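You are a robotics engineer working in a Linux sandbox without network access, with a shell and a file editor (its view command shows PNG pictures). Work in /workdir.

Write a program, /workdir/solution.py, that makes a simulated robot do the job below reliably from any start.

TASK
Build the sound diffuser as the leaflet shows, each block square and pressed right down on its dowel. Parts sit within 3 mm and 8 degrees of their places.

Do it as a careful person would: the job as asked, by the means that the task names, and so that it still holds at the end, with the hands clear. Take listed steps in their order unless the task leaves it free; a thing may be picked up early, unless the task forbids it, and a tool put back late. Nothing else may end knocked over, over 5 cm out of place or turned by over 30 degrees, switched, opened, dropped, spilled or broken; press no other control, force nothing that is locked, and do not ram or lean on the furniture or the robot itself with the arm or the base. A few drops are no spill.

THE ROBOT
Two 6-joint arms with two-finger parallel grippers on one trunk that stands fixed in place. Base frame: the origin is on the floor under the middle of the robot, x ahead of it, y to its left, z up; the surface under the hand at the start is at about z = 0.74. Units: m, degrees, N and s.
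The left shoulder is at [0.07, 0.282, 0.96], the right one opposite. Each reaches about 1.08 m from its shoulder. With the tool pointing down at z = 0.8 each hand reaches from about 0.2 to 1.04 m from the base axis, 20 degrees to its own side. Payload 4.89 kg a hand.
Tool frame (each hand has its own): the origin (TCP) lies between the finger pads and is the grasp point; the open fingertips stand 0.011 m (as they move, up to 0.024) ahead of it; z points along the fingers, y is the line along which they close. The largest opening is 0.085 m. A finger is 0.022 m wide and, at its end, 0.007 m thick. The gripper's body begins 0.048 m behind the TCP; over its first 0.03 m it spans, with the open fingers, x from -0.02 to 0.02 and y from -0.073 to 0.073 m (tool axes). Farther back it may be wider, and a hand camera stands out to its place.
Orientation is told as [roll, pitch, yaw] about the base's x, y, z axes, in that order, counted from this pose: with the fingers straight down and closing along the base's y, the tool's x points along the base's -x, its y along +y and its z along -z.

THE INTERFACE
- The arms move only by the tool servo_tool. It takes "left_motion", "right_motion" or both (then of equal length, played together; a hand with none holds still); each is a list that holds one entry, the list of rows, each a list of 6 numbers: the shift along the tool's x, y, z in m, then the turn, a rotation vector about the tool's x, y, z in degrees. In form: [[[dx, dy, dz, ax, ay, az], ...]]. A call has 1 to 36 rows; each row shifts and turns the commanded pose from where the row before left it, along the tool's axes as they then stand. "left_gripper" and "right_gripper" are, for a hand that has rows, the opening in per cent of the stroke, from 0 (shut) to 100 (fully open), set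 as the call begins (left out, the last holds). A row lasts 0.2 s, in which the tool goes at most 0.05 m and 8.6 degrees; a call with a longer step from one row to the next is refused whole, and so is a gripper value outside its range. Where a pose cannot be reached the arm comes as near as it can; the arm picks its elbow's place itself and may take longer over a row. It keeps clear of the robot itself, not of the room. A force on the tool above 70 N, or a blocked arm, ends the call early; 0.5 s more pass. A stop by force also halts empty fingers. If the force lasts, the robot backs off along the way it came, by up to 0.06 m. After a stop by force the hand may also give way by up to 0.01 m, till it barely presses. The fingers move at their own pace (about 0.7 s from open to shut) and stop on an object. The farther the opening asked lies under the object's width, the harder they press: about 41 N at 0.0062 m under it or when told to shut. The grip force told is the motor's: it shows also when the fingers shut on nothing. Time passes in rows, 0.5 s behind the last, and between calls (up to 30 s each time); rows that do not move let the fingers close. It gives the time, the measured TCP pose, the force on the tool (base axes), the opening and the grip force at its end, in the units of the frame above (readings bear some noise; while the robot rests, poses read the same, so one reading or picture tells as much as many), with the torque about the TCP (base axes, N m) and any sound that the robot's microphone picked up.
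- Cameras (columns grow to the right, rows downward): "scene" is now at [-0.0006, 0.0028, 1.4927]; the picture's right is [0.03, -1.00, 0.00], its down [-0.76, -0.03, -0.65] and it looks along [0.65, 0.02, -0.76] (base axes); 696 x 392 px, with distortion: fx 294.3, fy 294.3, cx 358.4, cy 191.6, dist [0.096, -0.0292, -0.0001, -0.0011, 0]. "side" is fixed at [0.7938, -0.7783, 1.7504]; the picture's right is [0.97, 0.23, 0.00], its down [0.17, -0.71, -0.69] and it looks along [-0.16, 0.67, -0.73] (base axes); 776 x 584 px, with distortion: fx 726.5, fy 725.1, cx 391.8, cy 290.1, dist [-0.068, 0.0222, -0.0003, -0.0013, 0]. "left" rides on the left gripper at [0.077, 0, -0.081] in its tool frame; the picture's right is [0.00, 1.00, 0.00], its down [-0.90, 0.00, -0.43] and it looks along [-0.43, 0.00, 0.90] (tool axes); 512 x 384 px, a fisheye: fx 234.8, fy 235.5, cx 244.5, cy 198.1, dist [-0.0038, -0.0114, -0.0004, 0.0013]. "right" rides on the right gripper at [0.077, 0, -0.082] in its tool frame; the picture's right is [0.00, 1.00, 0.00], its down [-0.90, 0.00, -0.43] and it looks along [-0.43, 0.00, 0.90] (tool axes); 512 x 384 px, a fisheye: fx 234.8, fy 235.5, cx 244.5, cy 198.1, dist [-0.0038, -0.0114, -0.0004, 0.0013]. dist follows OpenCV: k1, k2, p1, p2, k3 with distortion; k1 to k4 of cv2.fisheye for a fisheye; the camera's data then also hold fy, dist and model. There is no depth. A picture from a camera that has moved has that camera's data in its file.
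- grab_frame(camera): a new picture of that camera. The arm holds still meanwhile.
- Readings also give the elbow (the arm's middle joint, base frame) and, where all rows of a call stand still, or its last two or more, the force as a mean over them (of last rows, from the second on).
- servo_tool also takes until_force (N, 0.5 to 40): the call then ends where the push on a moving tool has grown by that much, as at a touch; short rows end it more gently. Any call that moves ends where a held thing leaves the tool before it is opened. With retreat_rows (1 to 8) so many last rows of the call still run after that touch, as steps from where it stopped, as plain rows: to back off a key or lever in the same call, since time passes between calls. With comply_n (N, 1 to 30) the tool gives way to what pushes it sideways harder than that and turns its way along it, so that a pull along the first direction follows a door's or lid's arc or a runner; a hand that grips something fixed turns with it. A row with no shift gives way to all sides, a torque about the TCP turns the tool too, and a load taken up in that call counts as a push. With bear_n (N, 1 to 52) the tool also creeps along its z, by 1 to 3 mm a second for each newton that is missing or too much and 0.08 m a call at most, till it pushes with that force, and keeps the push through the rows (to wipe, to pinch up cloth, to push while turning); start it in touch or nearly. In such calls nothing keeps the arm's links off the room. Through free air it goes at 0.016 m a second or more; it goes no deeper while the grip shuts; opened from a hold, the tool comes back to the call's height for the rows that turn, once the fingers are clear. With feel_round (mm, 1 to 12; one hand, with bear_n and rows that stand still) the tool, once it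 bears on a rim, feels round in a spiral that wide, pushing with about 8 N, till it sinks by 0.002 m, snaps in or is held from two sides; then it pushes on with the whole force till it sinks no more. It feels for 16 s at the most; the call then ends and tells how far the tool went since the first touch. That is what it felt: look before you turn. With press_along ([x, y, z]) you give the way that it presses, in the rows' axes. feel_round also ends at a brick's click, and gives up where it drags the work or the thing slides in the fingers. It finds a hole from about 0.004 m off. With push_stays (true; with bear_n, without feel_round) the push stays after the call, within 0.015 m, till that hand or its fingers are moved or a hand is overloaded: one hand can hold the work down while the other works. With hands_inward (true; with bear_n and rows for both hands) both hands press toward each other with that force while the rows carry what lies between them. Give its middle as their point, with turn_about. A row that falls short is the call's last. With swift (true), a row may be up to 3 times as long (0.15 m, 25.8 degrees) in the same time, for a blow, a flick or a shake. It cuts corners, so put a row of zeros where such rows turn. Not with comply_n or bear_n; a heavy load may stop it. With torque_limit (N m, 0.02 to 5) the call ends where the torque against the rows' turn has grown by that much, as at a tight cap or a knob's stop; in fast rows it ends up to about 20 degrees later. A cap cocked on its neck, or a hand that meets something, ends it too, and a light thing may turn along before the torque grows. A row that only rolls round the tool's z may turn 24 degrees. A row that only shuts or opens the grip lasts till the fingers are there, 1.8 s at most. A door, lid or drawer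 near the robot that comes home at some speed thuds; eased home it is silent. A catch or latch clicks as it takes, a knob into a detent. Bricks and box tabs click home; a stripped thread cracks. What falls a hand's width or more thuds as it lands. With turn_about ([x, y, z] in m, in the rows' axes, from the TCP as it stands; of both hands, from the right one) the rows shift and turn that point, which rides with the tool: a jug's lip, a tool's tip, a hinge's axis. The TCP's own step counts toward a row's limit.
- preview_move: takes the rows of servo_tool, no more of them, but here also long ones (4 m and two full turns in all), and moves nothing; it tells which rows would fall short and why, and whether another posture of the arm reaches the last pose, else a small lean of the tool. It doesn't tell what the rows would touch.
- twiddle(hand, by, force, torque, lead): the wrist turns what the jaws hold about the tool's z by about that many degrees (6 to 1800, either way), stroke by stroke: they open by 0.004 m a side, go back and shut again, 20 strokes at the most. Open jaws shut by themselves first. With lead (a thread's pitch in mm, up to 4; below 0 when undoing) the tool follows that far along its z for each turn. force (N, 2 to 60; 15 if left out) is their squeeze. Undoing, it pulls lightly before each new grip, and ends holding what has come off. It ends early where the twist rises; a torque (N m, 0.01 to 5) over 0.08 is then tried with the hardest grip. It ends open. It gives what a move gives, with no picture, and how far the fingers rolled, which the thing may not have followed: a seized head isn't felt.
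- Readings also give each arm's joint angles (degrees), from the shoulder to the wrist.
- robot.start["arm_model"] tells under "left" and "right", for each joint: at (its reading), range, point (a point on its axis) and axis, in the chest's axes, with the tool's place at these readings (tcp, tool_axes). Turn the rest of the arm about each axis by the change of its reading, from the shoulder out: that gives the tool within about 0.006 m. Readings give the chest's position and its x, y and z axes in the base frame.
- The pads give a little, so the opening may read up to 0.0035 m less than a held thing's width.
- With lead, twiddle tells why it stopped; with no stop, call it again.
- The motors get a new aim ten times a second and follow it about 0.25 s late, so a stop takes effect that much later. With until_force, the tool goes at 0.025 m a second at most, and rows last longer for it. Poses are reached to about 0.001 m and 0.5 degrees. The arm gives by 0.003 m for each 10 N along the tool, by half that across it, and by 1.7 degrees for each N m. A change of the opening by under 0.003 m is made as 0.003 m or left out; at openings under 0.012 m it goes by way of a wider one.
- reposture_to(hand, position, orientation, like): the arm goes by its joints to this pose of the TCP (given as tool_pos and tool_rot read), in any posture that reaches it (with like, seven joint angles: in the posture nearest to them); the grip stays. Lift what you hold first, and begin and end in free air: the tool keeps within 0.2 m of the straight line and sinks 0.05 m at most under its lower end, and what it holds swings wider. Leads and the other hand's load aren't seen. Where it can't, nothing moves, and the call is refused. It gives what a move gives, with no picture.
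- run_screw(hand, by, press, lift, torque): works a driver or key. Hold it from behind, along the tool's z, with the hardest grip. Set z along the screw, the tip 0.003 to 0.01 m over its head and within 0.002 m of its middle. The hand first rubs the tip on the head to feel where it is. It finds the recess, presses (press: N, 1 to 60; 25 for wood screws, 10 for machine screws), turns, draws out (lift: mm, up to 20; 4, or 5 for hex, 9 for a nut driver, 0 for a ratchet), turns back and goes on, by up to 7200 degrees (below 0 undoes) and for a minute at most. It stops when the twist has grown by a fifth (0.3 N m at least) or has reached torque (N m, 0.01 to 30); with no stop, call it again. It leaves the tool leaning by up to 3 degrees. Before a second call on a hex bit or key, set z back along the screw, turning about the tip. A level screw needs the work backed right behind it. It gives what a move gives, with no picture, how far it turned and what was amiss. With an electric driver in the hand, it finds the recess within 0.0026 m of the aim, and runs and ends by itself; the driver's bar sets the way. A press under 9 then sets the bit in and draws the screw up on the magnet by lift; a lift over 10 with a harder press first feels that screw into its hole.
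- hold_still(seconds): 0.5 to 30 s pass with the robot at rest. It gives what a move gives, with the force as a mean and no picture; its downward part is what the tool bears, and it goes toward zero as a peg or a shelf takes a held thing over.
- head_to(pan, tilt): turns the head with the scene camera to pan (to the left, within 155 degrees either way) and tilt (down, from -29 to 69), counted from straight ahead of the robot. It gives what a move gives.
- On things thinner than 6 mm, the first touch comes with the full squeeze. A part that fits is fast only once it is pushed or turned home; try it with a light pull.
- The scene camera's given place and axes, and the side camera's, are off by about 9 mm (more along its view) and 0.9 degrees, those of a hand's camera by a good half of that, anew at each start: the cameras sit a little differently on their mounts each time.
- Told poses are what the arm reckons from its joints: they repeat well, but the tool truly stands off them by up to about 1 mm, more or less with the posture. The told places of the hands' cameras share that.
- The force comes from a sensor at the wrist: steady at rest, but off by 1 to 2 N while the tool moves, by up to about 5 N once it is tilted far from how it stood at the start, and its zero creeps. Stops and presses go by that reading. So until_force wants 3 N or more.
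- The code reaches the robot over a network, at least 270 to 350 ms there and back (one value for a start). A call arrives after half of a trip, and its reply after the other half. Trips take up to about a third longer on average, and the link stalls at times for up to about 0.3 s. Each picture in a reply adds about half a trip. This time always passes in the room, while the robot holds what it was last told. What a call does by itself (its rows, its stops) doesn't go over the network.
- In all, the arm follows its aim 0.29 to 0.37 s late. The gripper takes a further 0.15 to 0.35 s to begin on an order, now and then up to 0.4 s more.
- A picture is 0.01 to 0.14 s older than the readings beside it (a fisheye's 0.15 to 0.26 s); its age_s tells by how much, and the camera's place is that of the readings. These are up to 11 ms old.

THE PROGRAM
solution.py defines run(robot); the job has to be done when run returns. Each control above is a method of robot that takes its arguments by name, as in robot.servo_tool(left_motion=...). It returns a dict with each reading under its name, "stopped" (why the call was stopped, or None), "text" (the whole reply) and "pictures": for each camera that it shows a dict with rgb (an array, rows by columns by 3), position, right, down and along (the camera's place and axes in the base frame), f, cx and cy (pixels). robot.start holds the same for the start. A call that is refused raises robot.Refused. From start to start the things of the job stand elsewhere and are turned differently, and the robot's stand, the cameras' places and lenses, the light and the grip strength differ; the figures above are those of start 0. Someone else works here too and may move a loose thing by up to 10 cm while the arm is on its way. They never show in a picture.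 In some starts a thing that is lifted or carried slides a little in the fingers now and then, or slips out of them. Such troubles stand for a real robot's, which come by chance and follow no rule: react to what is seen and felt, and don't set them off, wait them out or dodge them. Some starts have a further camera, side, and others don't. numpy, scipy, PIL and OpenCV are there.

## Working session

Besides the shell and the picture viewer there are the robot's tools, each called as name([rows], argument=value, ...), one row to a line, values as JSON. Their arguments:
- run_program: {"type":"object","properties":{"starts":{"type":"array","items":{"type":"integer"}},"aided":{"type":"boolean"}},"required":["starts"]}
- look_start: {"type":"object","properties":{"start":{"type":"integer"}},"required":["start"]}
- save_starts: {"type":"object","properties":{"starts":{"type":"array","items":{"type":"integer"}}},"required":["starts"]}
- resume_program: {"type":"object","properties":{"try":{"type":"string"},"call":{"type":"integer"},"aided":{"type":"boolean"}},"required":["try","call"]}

Start 0 reads:
time: 0.0
left_tool_pos: [0.6021, 0.324, 1.0744]
left_tool_rot: [0.0, 0.0, 0.0]
left_force: [0.0, 0.0, 0.0]
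left_moment: [0.0, 0.0, 0.0]
left_finger_gap: 0.0853
left_grasp_force: 0.1
left_joint angles: [-4.0, 6.4, 0.0, 93.3, 99.7, 90.0, -4.0]
left_elbow: [0.1079, 0.4162, 1.3819]
right_tool_pos: [0.532, -0.1768, 1.0908]
right_tool_rot: [0.0, 0.0, 0.0]
right_force: [0.0, 0.0, 0.0]
right_moment: [0.0, 0.0, 0.0]
right_finger_gap: 0.0853
right_grasp_force: 0.0
right_joint angles: [12.6, 3.4, 0.0, 94.1, 97.5, 90.0, 12.6]
right_elbow: [0.0829, -0.408, 1.3838]
chest position: [0.0, 0.0, 0.9601]
chest axes: [[1.0, 0.0, 0.0], [0.0, 1.0, 0.0], [0.0, 0.0, 1.0]]
head pan, tilt: [1.9, 49.7]
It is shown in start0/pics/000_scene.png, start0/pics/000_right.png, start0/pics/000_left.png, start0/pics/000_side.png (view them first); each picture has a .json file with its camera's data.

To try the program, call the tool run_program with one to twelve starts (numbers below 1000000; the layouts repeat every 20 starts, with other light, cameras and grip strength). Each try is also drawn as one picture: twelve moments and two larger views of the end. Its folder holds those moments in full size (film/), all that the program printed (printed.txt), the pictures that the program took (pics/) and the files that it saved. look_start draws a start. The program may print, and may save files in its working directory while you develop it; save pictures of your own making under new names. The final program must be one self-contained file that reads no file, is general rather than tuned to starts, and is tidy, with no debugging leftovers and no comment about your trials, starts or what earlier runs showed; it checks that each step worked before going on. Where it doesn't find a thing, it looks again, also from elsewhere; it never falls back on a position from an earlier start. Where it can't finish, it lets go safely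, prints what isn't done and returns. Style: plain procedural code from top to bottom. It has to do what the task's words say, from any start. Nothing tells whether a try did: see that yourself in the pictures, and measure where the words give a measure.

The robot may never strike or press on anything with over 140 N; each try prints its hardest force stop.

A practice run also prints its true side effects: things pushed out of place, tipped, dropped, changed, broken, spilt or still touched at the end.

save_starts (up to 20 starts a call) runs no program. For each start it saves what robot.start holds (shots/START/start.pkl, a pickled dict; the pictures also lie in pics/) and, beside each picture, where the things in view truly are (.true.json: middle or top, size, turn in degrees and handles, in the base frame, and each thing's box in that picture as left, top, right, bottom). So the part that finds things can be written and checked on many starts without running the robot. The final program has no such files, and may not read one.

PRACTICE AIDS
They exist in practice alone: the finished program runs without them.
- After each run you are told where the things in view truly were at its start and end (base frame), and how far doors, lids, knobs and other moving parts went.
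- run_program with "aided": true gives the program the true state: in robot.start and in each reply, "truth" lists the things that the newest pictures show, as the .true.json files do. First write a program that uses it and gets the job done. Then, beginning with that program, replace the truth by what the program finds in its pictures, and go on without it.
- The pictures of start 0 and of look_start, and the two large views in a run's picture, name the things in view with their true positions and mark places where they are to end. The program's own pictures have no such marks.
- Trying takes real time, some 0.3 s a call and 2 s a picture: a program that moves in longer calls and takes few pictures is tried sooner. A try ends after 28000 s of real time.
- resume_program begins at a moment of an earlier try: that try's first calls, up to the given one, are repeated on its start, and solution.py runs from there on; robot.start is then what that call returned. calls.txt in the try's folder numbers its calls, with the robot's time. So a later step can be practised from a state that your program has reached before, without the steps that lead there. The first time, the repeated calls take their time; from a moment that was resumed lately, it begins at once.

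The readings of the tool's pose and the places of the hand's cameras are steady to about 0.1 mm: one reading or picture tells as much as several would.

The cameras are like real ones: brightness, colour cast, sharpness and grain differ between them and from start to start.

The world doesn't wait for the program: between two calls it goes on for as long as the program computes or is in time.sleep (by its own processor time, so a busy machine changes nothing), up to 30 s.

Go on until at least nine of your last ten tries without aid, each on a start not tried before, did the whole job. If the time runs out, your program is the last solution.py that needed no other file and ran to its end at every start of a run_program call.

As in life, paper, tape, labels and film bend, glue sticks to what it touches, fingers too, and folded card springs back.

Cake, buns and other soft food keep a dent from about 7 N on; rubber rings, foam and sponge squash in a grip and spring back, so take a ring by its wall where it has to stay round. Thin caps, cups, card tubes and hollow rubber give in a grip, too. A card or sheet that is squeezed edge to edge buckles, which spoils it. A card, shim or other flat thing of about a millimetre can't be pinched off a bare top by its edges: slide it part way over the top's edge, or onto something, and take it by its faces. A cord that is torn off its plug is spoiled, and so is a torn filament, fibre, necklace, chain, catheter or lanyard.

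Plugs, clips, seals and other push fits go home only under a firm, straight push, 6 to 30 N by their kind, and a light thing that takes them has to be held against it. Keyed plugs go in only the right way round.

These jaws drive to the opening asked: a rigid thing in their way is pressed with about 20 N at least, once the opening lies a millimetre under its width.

```bash
cd /workdir; ls -laR . | head -50; cat start0/pics/*.json; nproc; python3 -c "import cv2, scipy, numpy; print(cv2.__version__, scipy.__version__, numpy.__version__)"
```

```text
.:
total 16
drwxr-xr-x  4 agent agent 4096 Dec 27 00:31 .
drwxr-xr-x 22 root  root  4096 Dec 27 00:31 ..
drwxr-xr-x  2 agent agent 4096 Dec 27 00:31 pics
drwxr-xr-x  3 agent agent 4096 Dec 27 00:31 start0

./pics:
total 8
drwxr-xr-x 2 agent agent 4096 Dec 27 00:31 .
drwxr-xr-x 4 agent agent 4096 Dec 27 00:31 ..

./start0:
total 12
drwxr-xr-x 3 agent agent 4096 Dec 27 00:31 .
drwxr-xr-x 4 agent agent 4096 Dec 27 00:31 ..
drwxr-xr-x 2 agent agent 4096 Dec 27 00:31 pics

./start0/pics:
total 1628
drwxr-xr-x 2 agent agent   4096 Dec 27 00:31 .
drwxr-xr-x 3 agent agent   4096 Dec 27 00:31 ..
-rw-r--r-- 1 agent agent    273 Jan  1  1970 000_left.json
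-rw-r--r-- 1 agent agent 319050 Jan  1  1970 000_left.png
-rw-r--r-- 1 agent agent    275 Jan  1  1970 000_right.json
-rw-r--r-- 1 agent agent 287554 Jan  1  1970 000_right.png
-rw-r--r-- 1 agent agent    275 Jan  1  1970 000_scene.json
-rw-r--r-- 1 agent agent 425172 Jan  1  1970 000_scene.png
-rw-r--r-- 1 agent agent    277 Jan  1  1970 000_side.json
-rw-r--r-- 1 agent agent 604757 Jan  1  1970 000_side.png
{"position": [0.5262, 0.3237, 1.1566], "right": [0.0004, 1.0, -0.0011], "down": [0.9024, 0.0001, 0.4308], "along": [0.4308, -0.0011, -0.9024], "f": 234.8, "cx": 244.5, "cy": 198.1, "fy": 235.5, "dist": [-0.0038, -0.0114, -0.0004, 0.0013], "model": "fisheye", "age_s": 0.26}{"position": [0.4546, -0.177, 1.1732], "right": [0.0008, 1.0, -0.0008], "down": [0.9027, -0.0004, 0.4303], "along": [0.4303, -0.0011, -0.9027], "f": 234.8, "cx": 244.5, "cy": 198.1, "fy": 235.5, "dist": [-0.0038, -0.0114, -0.0004, 0.0013], "model": "fisheye", "age_s": 0.226}{"position": [-0.0006, 0.0028, 1.4927], "right": [0.0327, -0.9995, 0.0], "down": [-0.7627, -0.025, -0.6463], "along": [0.646, 0.0211, -0.7631], "f": 294.3, "cx": 358.4, "cy": 191.6, "fy": 294.3, "dist": [0.096, -0.0292, -0.0001, -0.0011, 0], "model": "radial", "age_s": 0.03}{"position": [0.7938, -0.7783, 1.7504], "right": [0.9736, 0.2285, 0.0], "down": [0.1657, -0.7062, -0.6883], "along": [-0.1573, 0.6701, -0.7254], "f": 726.5, "cx": 391.8, "cy": 290.1, "fy": 725.1, "dist": [-0.068, 0.0222, -0.0003, -0.0013, 0], "model": "radial", "age_s": 0.055}2
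4.12.0 1.16.1 2.3.5
```

View /workdir/start0/pics/000_scene.png

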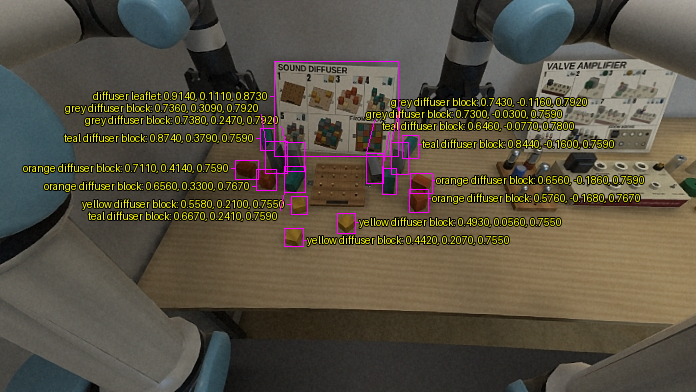

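View /workdir/start0/pics/000_right.png

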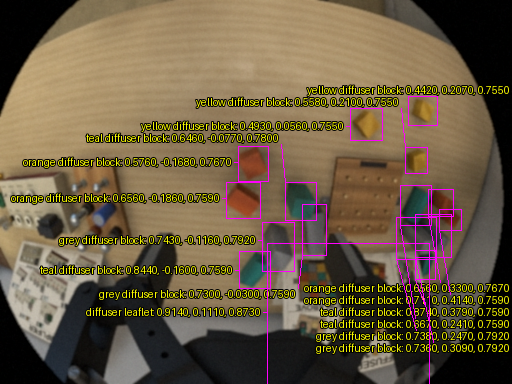

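View /workdir/start0/pics/000_left.png

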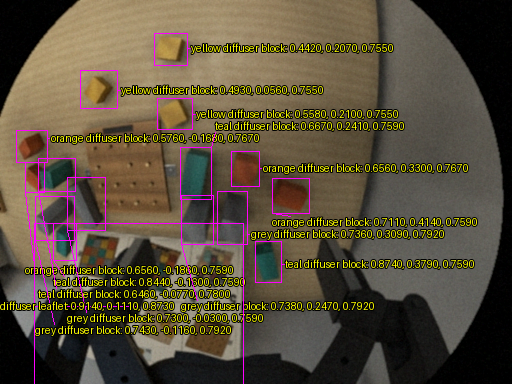

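View /workdir/start0/pics/000_side.png

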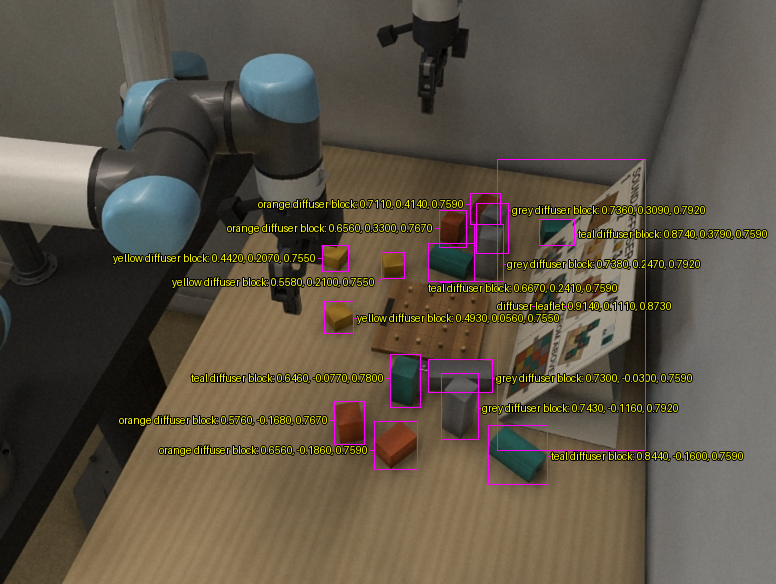

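save_starts(starts=[0,1,2,3,4,5,6,7,8,9,10,11,12,13,14,15,16,17,18,19])

```text
shots/0: start.pkl, pics/000_scene.true.json, pics/000_right.true.json, pics/000_left.true.json, pics/000_side.true.json
shots/1: start.pkl, pics/000_scene.true.json, pics/000_right.true.json, pics/000_left.true.json, pics/000_side.true.json
shots/2: start.pkl, pics/000_scene.true.json, pics/000_right.true.json, pics/000_left.true.json, pics/000_side.true.json
shots/3: start.pkl, pics/000_scene.true.json, pics/000_right.true.json, pics/000_left.true.json, pics/000_side.true.json
shots/4: start.pkl, pics/000_scene.true.json, pics/000_right.true.json, pics/000_left.true.json, pics/000_side.true.json
shots/5: start.pkl, pics/000_scene.true.json, pics/000_right.true.json, pics/000_left.true.json, pics/000_side.true.json
shots/6: start.pkl, pics/000_scene.true.json, pics/000_right.true.json, pics/000_left.true.json, pics/000_side.true.json
shots/7: start.pkl, pics/000_scene.true.json, pics/000_right.true.json, pics/000_left.true.json, pics/000_side.true.json
shots/8: start.pkl, pics/000_scene.true.json, pics/000_right.true.json, pics/000_left.true.json, pics/000_side.true.json
shots/9: start.pkl, pics/000_scene.true.json, pics/000_right.true.json, pics/000_left.true.json, pics/000_side.true.json
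shots/10: start.pkl, pics/000_scene.true.json, pics/000_right.true.json, pics/000_left.true.json, pics/000_side.true.json
shots/11: start.pkl, pics/000_scene.true.json, pics/000_right.true.json, pics/000_left.true.json, pics/000_side.true.json
shots/12: start.pkl, pics/000_scene.true.json, pics/000_right.true.json, pics/000_left.true.json, pics/000_side.true.json
shots/13: start.pkl, pics/000_scene.true.json, pics/000_right.true.json, pics/000_left.true.json, pics/000_side.true.json
shots/14: start.pkl, pics/000_scene.true.json, pics/000_right.true.json, pics/000_left.true.json, pics/000_side.true.json
shots/15: start.pkl, pics/000_scene.true.json, pics/000_right.true.json, pics/000_left.true.json, pics/000_side.true.json
shots/16: start.pkl, pics/000_scene.true.json, pics/000_right.true.json, pics/000_left.true.json, pics/000_side.true.json
shots/17: start.pkl, pics/000_scene.true.json, pics/000_right.true.json, pics/000_left.true.json, pics/000_side.true.json
shots/18: start.pkl, pics/000_scene.true.json, pics/000_right.true.json, pics/000_left.true.json, pics/000_side.true.json
shots/19: start.pkl, pics/000_scene.true.json, pics/000_right.true.json, pics/000_left.true.json, pics/000_side.true.json
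```

```bash
cd /workdir; ls shots/0 shots/0/pics; cat shots/0/pics/000_scene.true.json; echo; python3 -c "
import pickle
d=pickle.load(open('shots/0/start.pkl','rb'))
for k,v in d.items():
    if k=='pictures':
        for c,p in v.items(): print(c,{kk:(vv.shape if hasattr(vv,'shape') else vv) for kk,vv in p.items()})
    else: print(k,':',v)
"
```

```text
shots/0:
pics
start.pkl

shots/0/pics:
000_left.json
000_left.png
000_left.true.json
000_right.json
000_right.png
000_right.true.json
000_scene.json
000_scene.png
000_scene.true.json
000_side.json
000_side.png
000_side.true.json
{"time_s": 0.0, "things": [{"name": "yellow diffuser block", "centre": [0.558, 0.21, 0.755], "size": [0.038, 0.038, 0.03], "yaw": -68.0, "tilt": 0, "foot_top_z": [0.74, 0.77], "box": [291, 196, 307, 214]}, {"name": "yellow diffuser block", "centre": [0.493, 0.056, 0.755], "size": [0.038, 0.038, 0.03], "yaw": -134.0, "tilt": 0, "foot_top_z": [0.74, 0.77], "box": [337, 213, 355, 233]}, {"name": "yellow diffuser block", "centre": [0.442, 0.207, 0.755], "size": [0.038, 0.038, 0.03], "yaw": -104.0, "tilt": 0, "foot_top_z": [0.74, 0.77], "box": [284, 228, 303, 246]}, {"name": "orange diffuser block", "centre": [0.656, 0.33, 0.767], "size": [0.038, 0.038, 0.055], "yaw": -104.0, "tilt": 0, "foot_top_z": [0.74, 0.795], "box": [256, 169, 276, 190]}, {"name": "orange diffuser block", "centre": [0.576, -0.168, 0.767], "size": [0.038, 0.038, 0.055], "yaw": -64.0, "tilt": 0, "foot_top_z": [0.74, 0.795], "box": [409, 189, 428, 212]}, {"name": "orange diffuser block", "centre": [0.711, 0.414, 0.759], "size": [0.038, 0.038, 0.055], "yaw": -109.0, "tilt": 90, "foot_top_z": [0.74, 0.778], "box": [235, 160, 258, 179]}, {"name": "orange diffuser block", "centre": [0.656, -0.186, 0.759], "size": [0.038, 0.038, 0.055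], "yaw": -125.0, "tilt": 90, "foot_top_z": [0.74, 0.778], "box": [410, 173, 432, 193]}, {"name": "teal diffuser block", "centre": [0.874, 0.379, 0.759], "size": [0.038, 0.038, 0.08], "yaw": 15.0, "tilt": 90, "foot_top_z": [0.74, 0.778], "box": [260, 128, 274, 150]}, {"name": "teal diffuser block", "centre": [0.844, -0.16, 0.759], "size": [0.038, 0.038, 0.08], "yaw": 151.0, "tilt": 90, "foot_top_z": [0.74, 0.778], "box": [402, 135, 418, 158]}, {"name": "teal diffuser block", "centre": [0.667, 0.241, 0.759], "size": [0.038, 0.038, 0.08], "yaw": 166.0, "tilt": 90, "foot_top_z": [0.74, 0.778], "box": [284, 166, 305, 192]}, {"name": "teal diffuser block", "centre": [0.646, -0.077, 0.78], "size": [0.038, 0.038, 0.08], "yaw": -97.0, "tilt": 0, "foot_top_z": [0.74, 0.82], "box": [382, 168, 396, 194]}, {"name": "grey diffuser block", "centre": [0.738, 0.247, 0.792], "size": [0.038, 0.038, 0.105], "yaw": -93.0, "tilt": 0, "foot_top_z": [0.74, 0.845], "box": [285, 142, 304, 171]}, {"name": "grey diffuser block", "centre": [0.73, -0.03, 0.759], "size": [0.038, 0.038, 0.105], "yaw": 11.0, "tilt": 90, "foot_top_z": [0.74, 0.778], "box": [366, 153, 383, 183]}, {"name": "grey diffuser block", "centre": [0.736, 0.309, 0.792], "size": [0.038, 0.038, 0.105], "yaw": -108.0, "tilt": 0, "foot_top_z": [0.74, 0.845], "box": [265, 141, 287, 173]}, {"name": "grey diffuser block", "centre": [0.743, -0.116, 0.792], "size": [0.038, 0.038, 0.105], "yaw": -113.0, "tilt": 0, "foot_top_z": [0.74, 0.845], "box": [391, 142, 408, 174]}, {"name": "diffuser leaflet", "centre": [0.914, 0.111, 0.873], "size": [0.42, 0.193, 0.265], "yaw": -93.0, "tilt": 0, "foot_top_z": [0.74, 1.005], "box": [274, 61, 398, 156]}]}
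stopped : None
text : time: 0.0
left_tool_pos: [0.6021, 0.324, 1.0744]
left_tool_rot: [0.0, 0.0, 0.0]
left_force: [0.0, 0.0, 0.0]
left_moment: [0.0, 0.0, 0.0]
left_finger_gap: 0.0853
left_grasp_force: 0.1
left_joint angles: [-4.0, 6.4, 0.0, 93.3, 99.7, 90.0, -4.0]
left_elbow: [0.1079, 0.4162, 1.3819]
right_tool_pos: [0.532, -0.1768, 1.0908]
right_tool_rot: [0.0, 0.0, 0.0]
right_force: [0.0, 0.0, 0.0]
right_moment: [0.0, 0.0, 0.0]
right_finger_gap: 0.0853
right_grasp_force: 0.0
right_joint angles: [12.6, 3.4, 0.0, 94.1, 97.5, 90.0, 12.6]
right_elbow: [0.0829, -0.408, 1.3838]
chest position: [0.0, 0.0, 0.9601]
chest axes: [[1.0, 0.0, 0.0], [0.0, 1.0, 0.0], [0.0, 0.0, 1.0]]
head pan, tilt: [1.9, 49.7]
time : 0.0
left_tool_pos : [0.6021, 0.324, 1.0744]
left_tool_rot : [0.0, 0.0, 0.0]
left_force : [0.0, 0.0, 0.0]
left_moment : [0.0, 0.0, 0.0]
left_finger_gap : 0.0853
left_grasp_force : 0.1
left_joint angles : [-4.0, 6.4, 0.0, 93.3, 99.7, 90.0, -4.0]
left_elbow : [0.1079, 0.4162, 1.3819]
right_tool_pos : [0.532, -0.1768, 1.0908]
right_tool_rot : [0.0, 0.0, 0.0]
right_force : [0.0, 0.0, 0.0]
right_moment : [0.0, 0.0, 0.0]
right_finger_gap : 0.0853
right_grasp_force : 0.0
right_joint angles : [12.6, 3.4, 0.0, 94.1, 97.5, 90.0, 12.6]
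right_elbow : [0.0829, -0.408, 1.3838]
chest position : [0.0, 0.0, 0.9601]
chest axes : [[1.0, 0.0, 0.0], [0.0, 1.0, 0.0], [0.0, 0.0, 1.0]]
head pan, tilt : [1.9, 49.7]
scene {'position': (3,), 'right': (3,), 'down': (3,), 'along': (3,), 'f': 294.3, 'cx': 358.4, 'cy': 191.6, 'fy': 294.3, 'dist': (5,), 'model': 'radial', 'age_s': 0.03, 'rgb': (392, 696, 3)}
right {'position': (3,), 'right': (3,), 'down': (3,), 'along': (3,), 'f': 234.8, 'cx': 244.5, 'cy': 198.1, 'fy': 235.5, 'dist': (4,), 'model': 'fisheye', 'age_s': 0.226, 'rgb': (384, 512, 3)}
left {'position': (3,), 'right': (3,), 'down': (3,), 'along': (3,), 'f': 234.8, 'cx': 244.5, 'cy': 198.1, 'fy': 235.5, 'dist': (4,), 'model': 'fisheye', 'age_s': 0.26, 'rgb': (384, 512, 3)}
side {'position': (3,), 'right': (3,), 'down': (3,), 'along': (3,), 'f': 726.5, 'cx': 391.8, 'cy': 290.1, 'fy': 725.1, 'dist': (5,), 'model': 'radial', 'age_s': 0.055, 'rgb': (584, 776, 3)}
arm_model : {'left': {'at': [-4.05, 6.41, 0.0, 93.25, 99.68, 90.0, -4.02], 'range': [[-170.0, 170.0], [-95.0, 112.0], [0.0, 0.0], [2.0, 164.0], [-66.0, 273.0], [-170.0, 170.0], [-175.0, 175.0]], 'point': [[0.06, 0.42, 0.0], [0.0697, 0.2823, 0.0], [0.0697, 0.2823, 0.0], [0.1078, 0.4164, 0.4223], [0.4933, 0.4436, 0.3566], [0.5022, 0.3169, 0.3566], [0.602, 0.324, 0.2566]], 'axis': [[0.0, 0.0, -1.0], [-0.0705, 0.9975, 0.0], [0.0, 0.0, 0.0], [-0.0705, 0.9975, 0.0], [0.0705, -0.9975, 0.0], [0.9975, 0.0705, 0.0004], [-0.0004, 0.0001, 1.0]], 'slides': [False, False, False, False, False, False, False], 'tcp': [0.6021, 0.324, 0.1145], 'tool_axes': [[-1.0, -0.0005, -0.0004], [-0.0005, 1.0, -0.0001], [0.0004, -0.0001, -1.0]]}, 'right': {'at': [12.64, 3.41, 0.0, 94.11, 97.52, 89.99, 12.64], 'range': [[-170.0, 170.0], [-95.0, 112.0], [0.0, 0.0], [2.0, 164.0], [-66.0, 273.0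], [-170.0, 170.0], [-175.0, 175.0]], 'point': [[0.06, -0.42, 0.0], [0.0298, -0.2853, 0.0], [0.0298, -0.2853, 0.0], [0.0832, -0.4076, 0.4242], [0.4624, -0.3226, 0.3729], [0.4346, -0.1987, 0.3729], [0.5321, -0.1768, 0.2729]], 'axis': [[0.0, 0.0, 1.0], [-0.2188, 0.9758, 0.0], [0.0, 0.0, 0.0], [-0.2188, 0.9758, 0.0], [0.2188, -0.9758, 0.0], [-0.9758, -0.2188, 0.0001], [-0.0002, 0.0002, -1.0]], 'slides': [False, False, False, False, False, False, False], 'tcp': [0.5321, -0.1767, 0.1308], 'tool_axes': [[-1.0, -0.0001, 0.0002], [-0.0001, 1.0, 0.0002], [-0.0002, 0.0002, -1.0]]}}
```

```bash
cd /workdir; mkdir -p dev; cat > dev/m.py <<'E'
import pickle,json,cv2,numpy as np
ims=[]
for s in range(20):
    d=pickle.load(open(f'shots/{s}/start.pkl','rb'))
    im=d['pictures']['scene']['rgb'][:,:,::-1].copy()
    cv2.putText(im,str(s),(10,30),0,1,(0,255,0),2)
    ims.append(im)
    print(s,list(d['pictures']),d['head pan, tilt'],d['left_tool_pos'],d['right_tool_pos'],d['chest position'],im.shape,d['pictures']['left']['rgb'].shape,d['pictures']['left']['f'],d['pictures']['left']['model'])
for k in range(4):
    sub=ims[k*6:k*6+6]
    while len(sub)<6: sub.append(np.zeros_like(ims[0]))
    cv2.imwrite(f'dev/m{k}.png',np.vstack([np.hstack(sub[i:i+2]) for i in (0,2,4)]))
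E
python3 dev/m.py
```

```text
0 ['scene', 'right', 'left', 'side'] [1.9, 49.7] [0.6021, 0.324, 1.0744] [0.532, -0.1768, 1.0908] [0.0, 0.0, 0.9601] (392, 696, 3) (384, 512, 3) 234.8 fisheye
1 ['scene', 'right', 'left', 'side'] [17.7, 48.7] [0.5367, 0.5707, 1.0155] [0.5604, 0.0041, 1.0861] [0.0001, 0.0, 0.9599] (392, 696, 3) (384, 512, 3) 234.8 fisheye
2 ['scene', 'right', 'left', 'side'] [14.0, 45.7] [0.5075, 0.485, 1.0344] [0.5605, -0.0182, 1.0422] [0.0002, 0.0, 0.9601] (392, 696, 3) (384, 512, 3) 234.8 fisheye
3 ['scene', 'right', 'left', 'side'] [9.1, 43.4] [0.477, 0.4596, 1.0797] [0.6174, -0.1109, 1.062] [-0.0, 0.0001, 0.96] (392, 696, 3) (384, 512, 3) 234.8 fisheye
4 ['scene', 'right', 'left', 'side'] [11.1, 47.9] [0.7054, 0.3883, 0.9987] [0.6307, -0.1314, 1.0638] [-0.0001, -0.0001, 0.9601] (392, 696, 3) (384, 512, 3) 234.8 fisheye
5 ['scene', 'right', 'left', 'side'] [2.9, 49.3] [0.6325, 0.4063, 1.0586] [0.5534, -0.095, 1.0768] [-0.0, -0.0001, 0.9598] (392, 696, 3) (384, 512, 3) 234.8 fisheye
6 ['scene', 'right', 'left', 'side'] [5.0, 47.8] [0.5671, 0.3127, 1.0577] [0.5394, -0.1518, 1.0815] [-0.0001, 0.0, 0.9598] (392, 696, 3) (384, 512, 3) 234.8 fisheye
7 ['scene', 'right', 'left', 'side'] [1.9, 48.4] [0.6344, 0.4179, 1.0458] [0.5667, -0.1807, 1.007] [0.0001, -0.0, 0.9601] (392, 696, 3) (384, 512, 3) 234.8 fisheye
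8 ['scene', 'right', 'left', 'side'] [9.8, 49.4] [0.6803, 0.3814, 1.0273] [0.5515, -0.1009, 0.9998] [0.0, 0.0001, 0.96] (392, 696, 3) (384, 512, 3) 234.8 fisheye
9 ['scene', 'right', 'left', 'side'] [4.8, 50.1] [0.6285, 0.4156, 1.0722] [0.5483, -0.1158, 1.0017] [-0.0001, 0.0001, 0.96] (392, 696, 3) (384, 512, 3) 234.8 fisheye
10 ['scene', 'right', 'left', 'side'] [12.8, 46.0] [0.5718, 0.4041, 1.0586] [0.5486, -0.1149, 1.0536] [0.0001, -0.0001, 0.9599] (392, 696, 3) (384, 512, 3) 234.8 fisheye
11 ['scene', 'right', 'left', 'side'] [12.3, 48.8] [0.6397, 0.4293, 1.0052] [0.6088, -0.1111, 1.0764] [0.0002, 0.0001, 0.96] (392, 696, 3) (384, 512, 3) 234.8 fisheye
12 ['scene', 'right', 'left', 'side'] [8.4, 48.7] [0.6275, 0.4258, 1.0209] [0.5833, -0.158, 1.09] [0.0, 0.0001, 0.9601] (392, 696, 3) (384, 512, 3) 234.8 fisheye
13 ['scene', 'right', 'left', 'side'] [2.3, 47.3] [0.5331, 0.3653, 0.9894] [0.6284, -0.1659, 1.0339] [-0.0001, -0.0, 0.96] (392, 696, 3) (384, 512, 3) 234.8 fisheye
14 ['scene', 'right', 'left', 'side'] [10.6, 47.6] [0.5351, 0.2876, 1.0224] [0.5471, -0.1218, 1.0128] [-0.0, -0.0001, 0.9599] (392, 696, 3) (384, 512, 3) 234.8 fisheye
15 ['scene', 'right', 'left', 'side'] [5.6, 45.0] [0.498, 0.2576, 1.0623] [0.541, -0.1461, 1.0272] [-0.0001, -0.0001, 0.96] (392, 696, 3) (384, 512, 3) 234.8 fisheye
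16 ['scene', 'right', 'left', 'side'] [9.9, 47.7] [0.5765, 0.4241, 1.0515] [0.6107, -0.1801, 0.9847] [-0.0, -0.0001, 0.96] (392, 696, 3) (384, 512, 3) 234.8 fisheye
17 ['scene', 'right', 'left', 'side'] [4.7, 49.3] [0.5286, 0.4045, 0.987] [0.6234, -0.0961, 0.9967] [-0.0003, -0.0001, 0.9599] (392, 696, 3) (384, 512, 3) 234.8 fisheye
18 ['scene', 'right', 'left', 'side'] [3.8, 48.7] [0.544, 0.2495, 0.9985] [0.6098, -0.1256, 1.0445] [-0.0, 0.0, 0.96] (392, 696, 3) (384, 512, 3) 234.8 fisheye
19 ['scene', 'right', 'left', 'side'] [13.8, 48.7] [0.5267, 0.5262, 0.9929] [0.5597, 0.0213, 1.0783] [0.0001, 0.0001, 0.96] (392, 696, 3) (384, 512, 3) 234.8 fisheye
```

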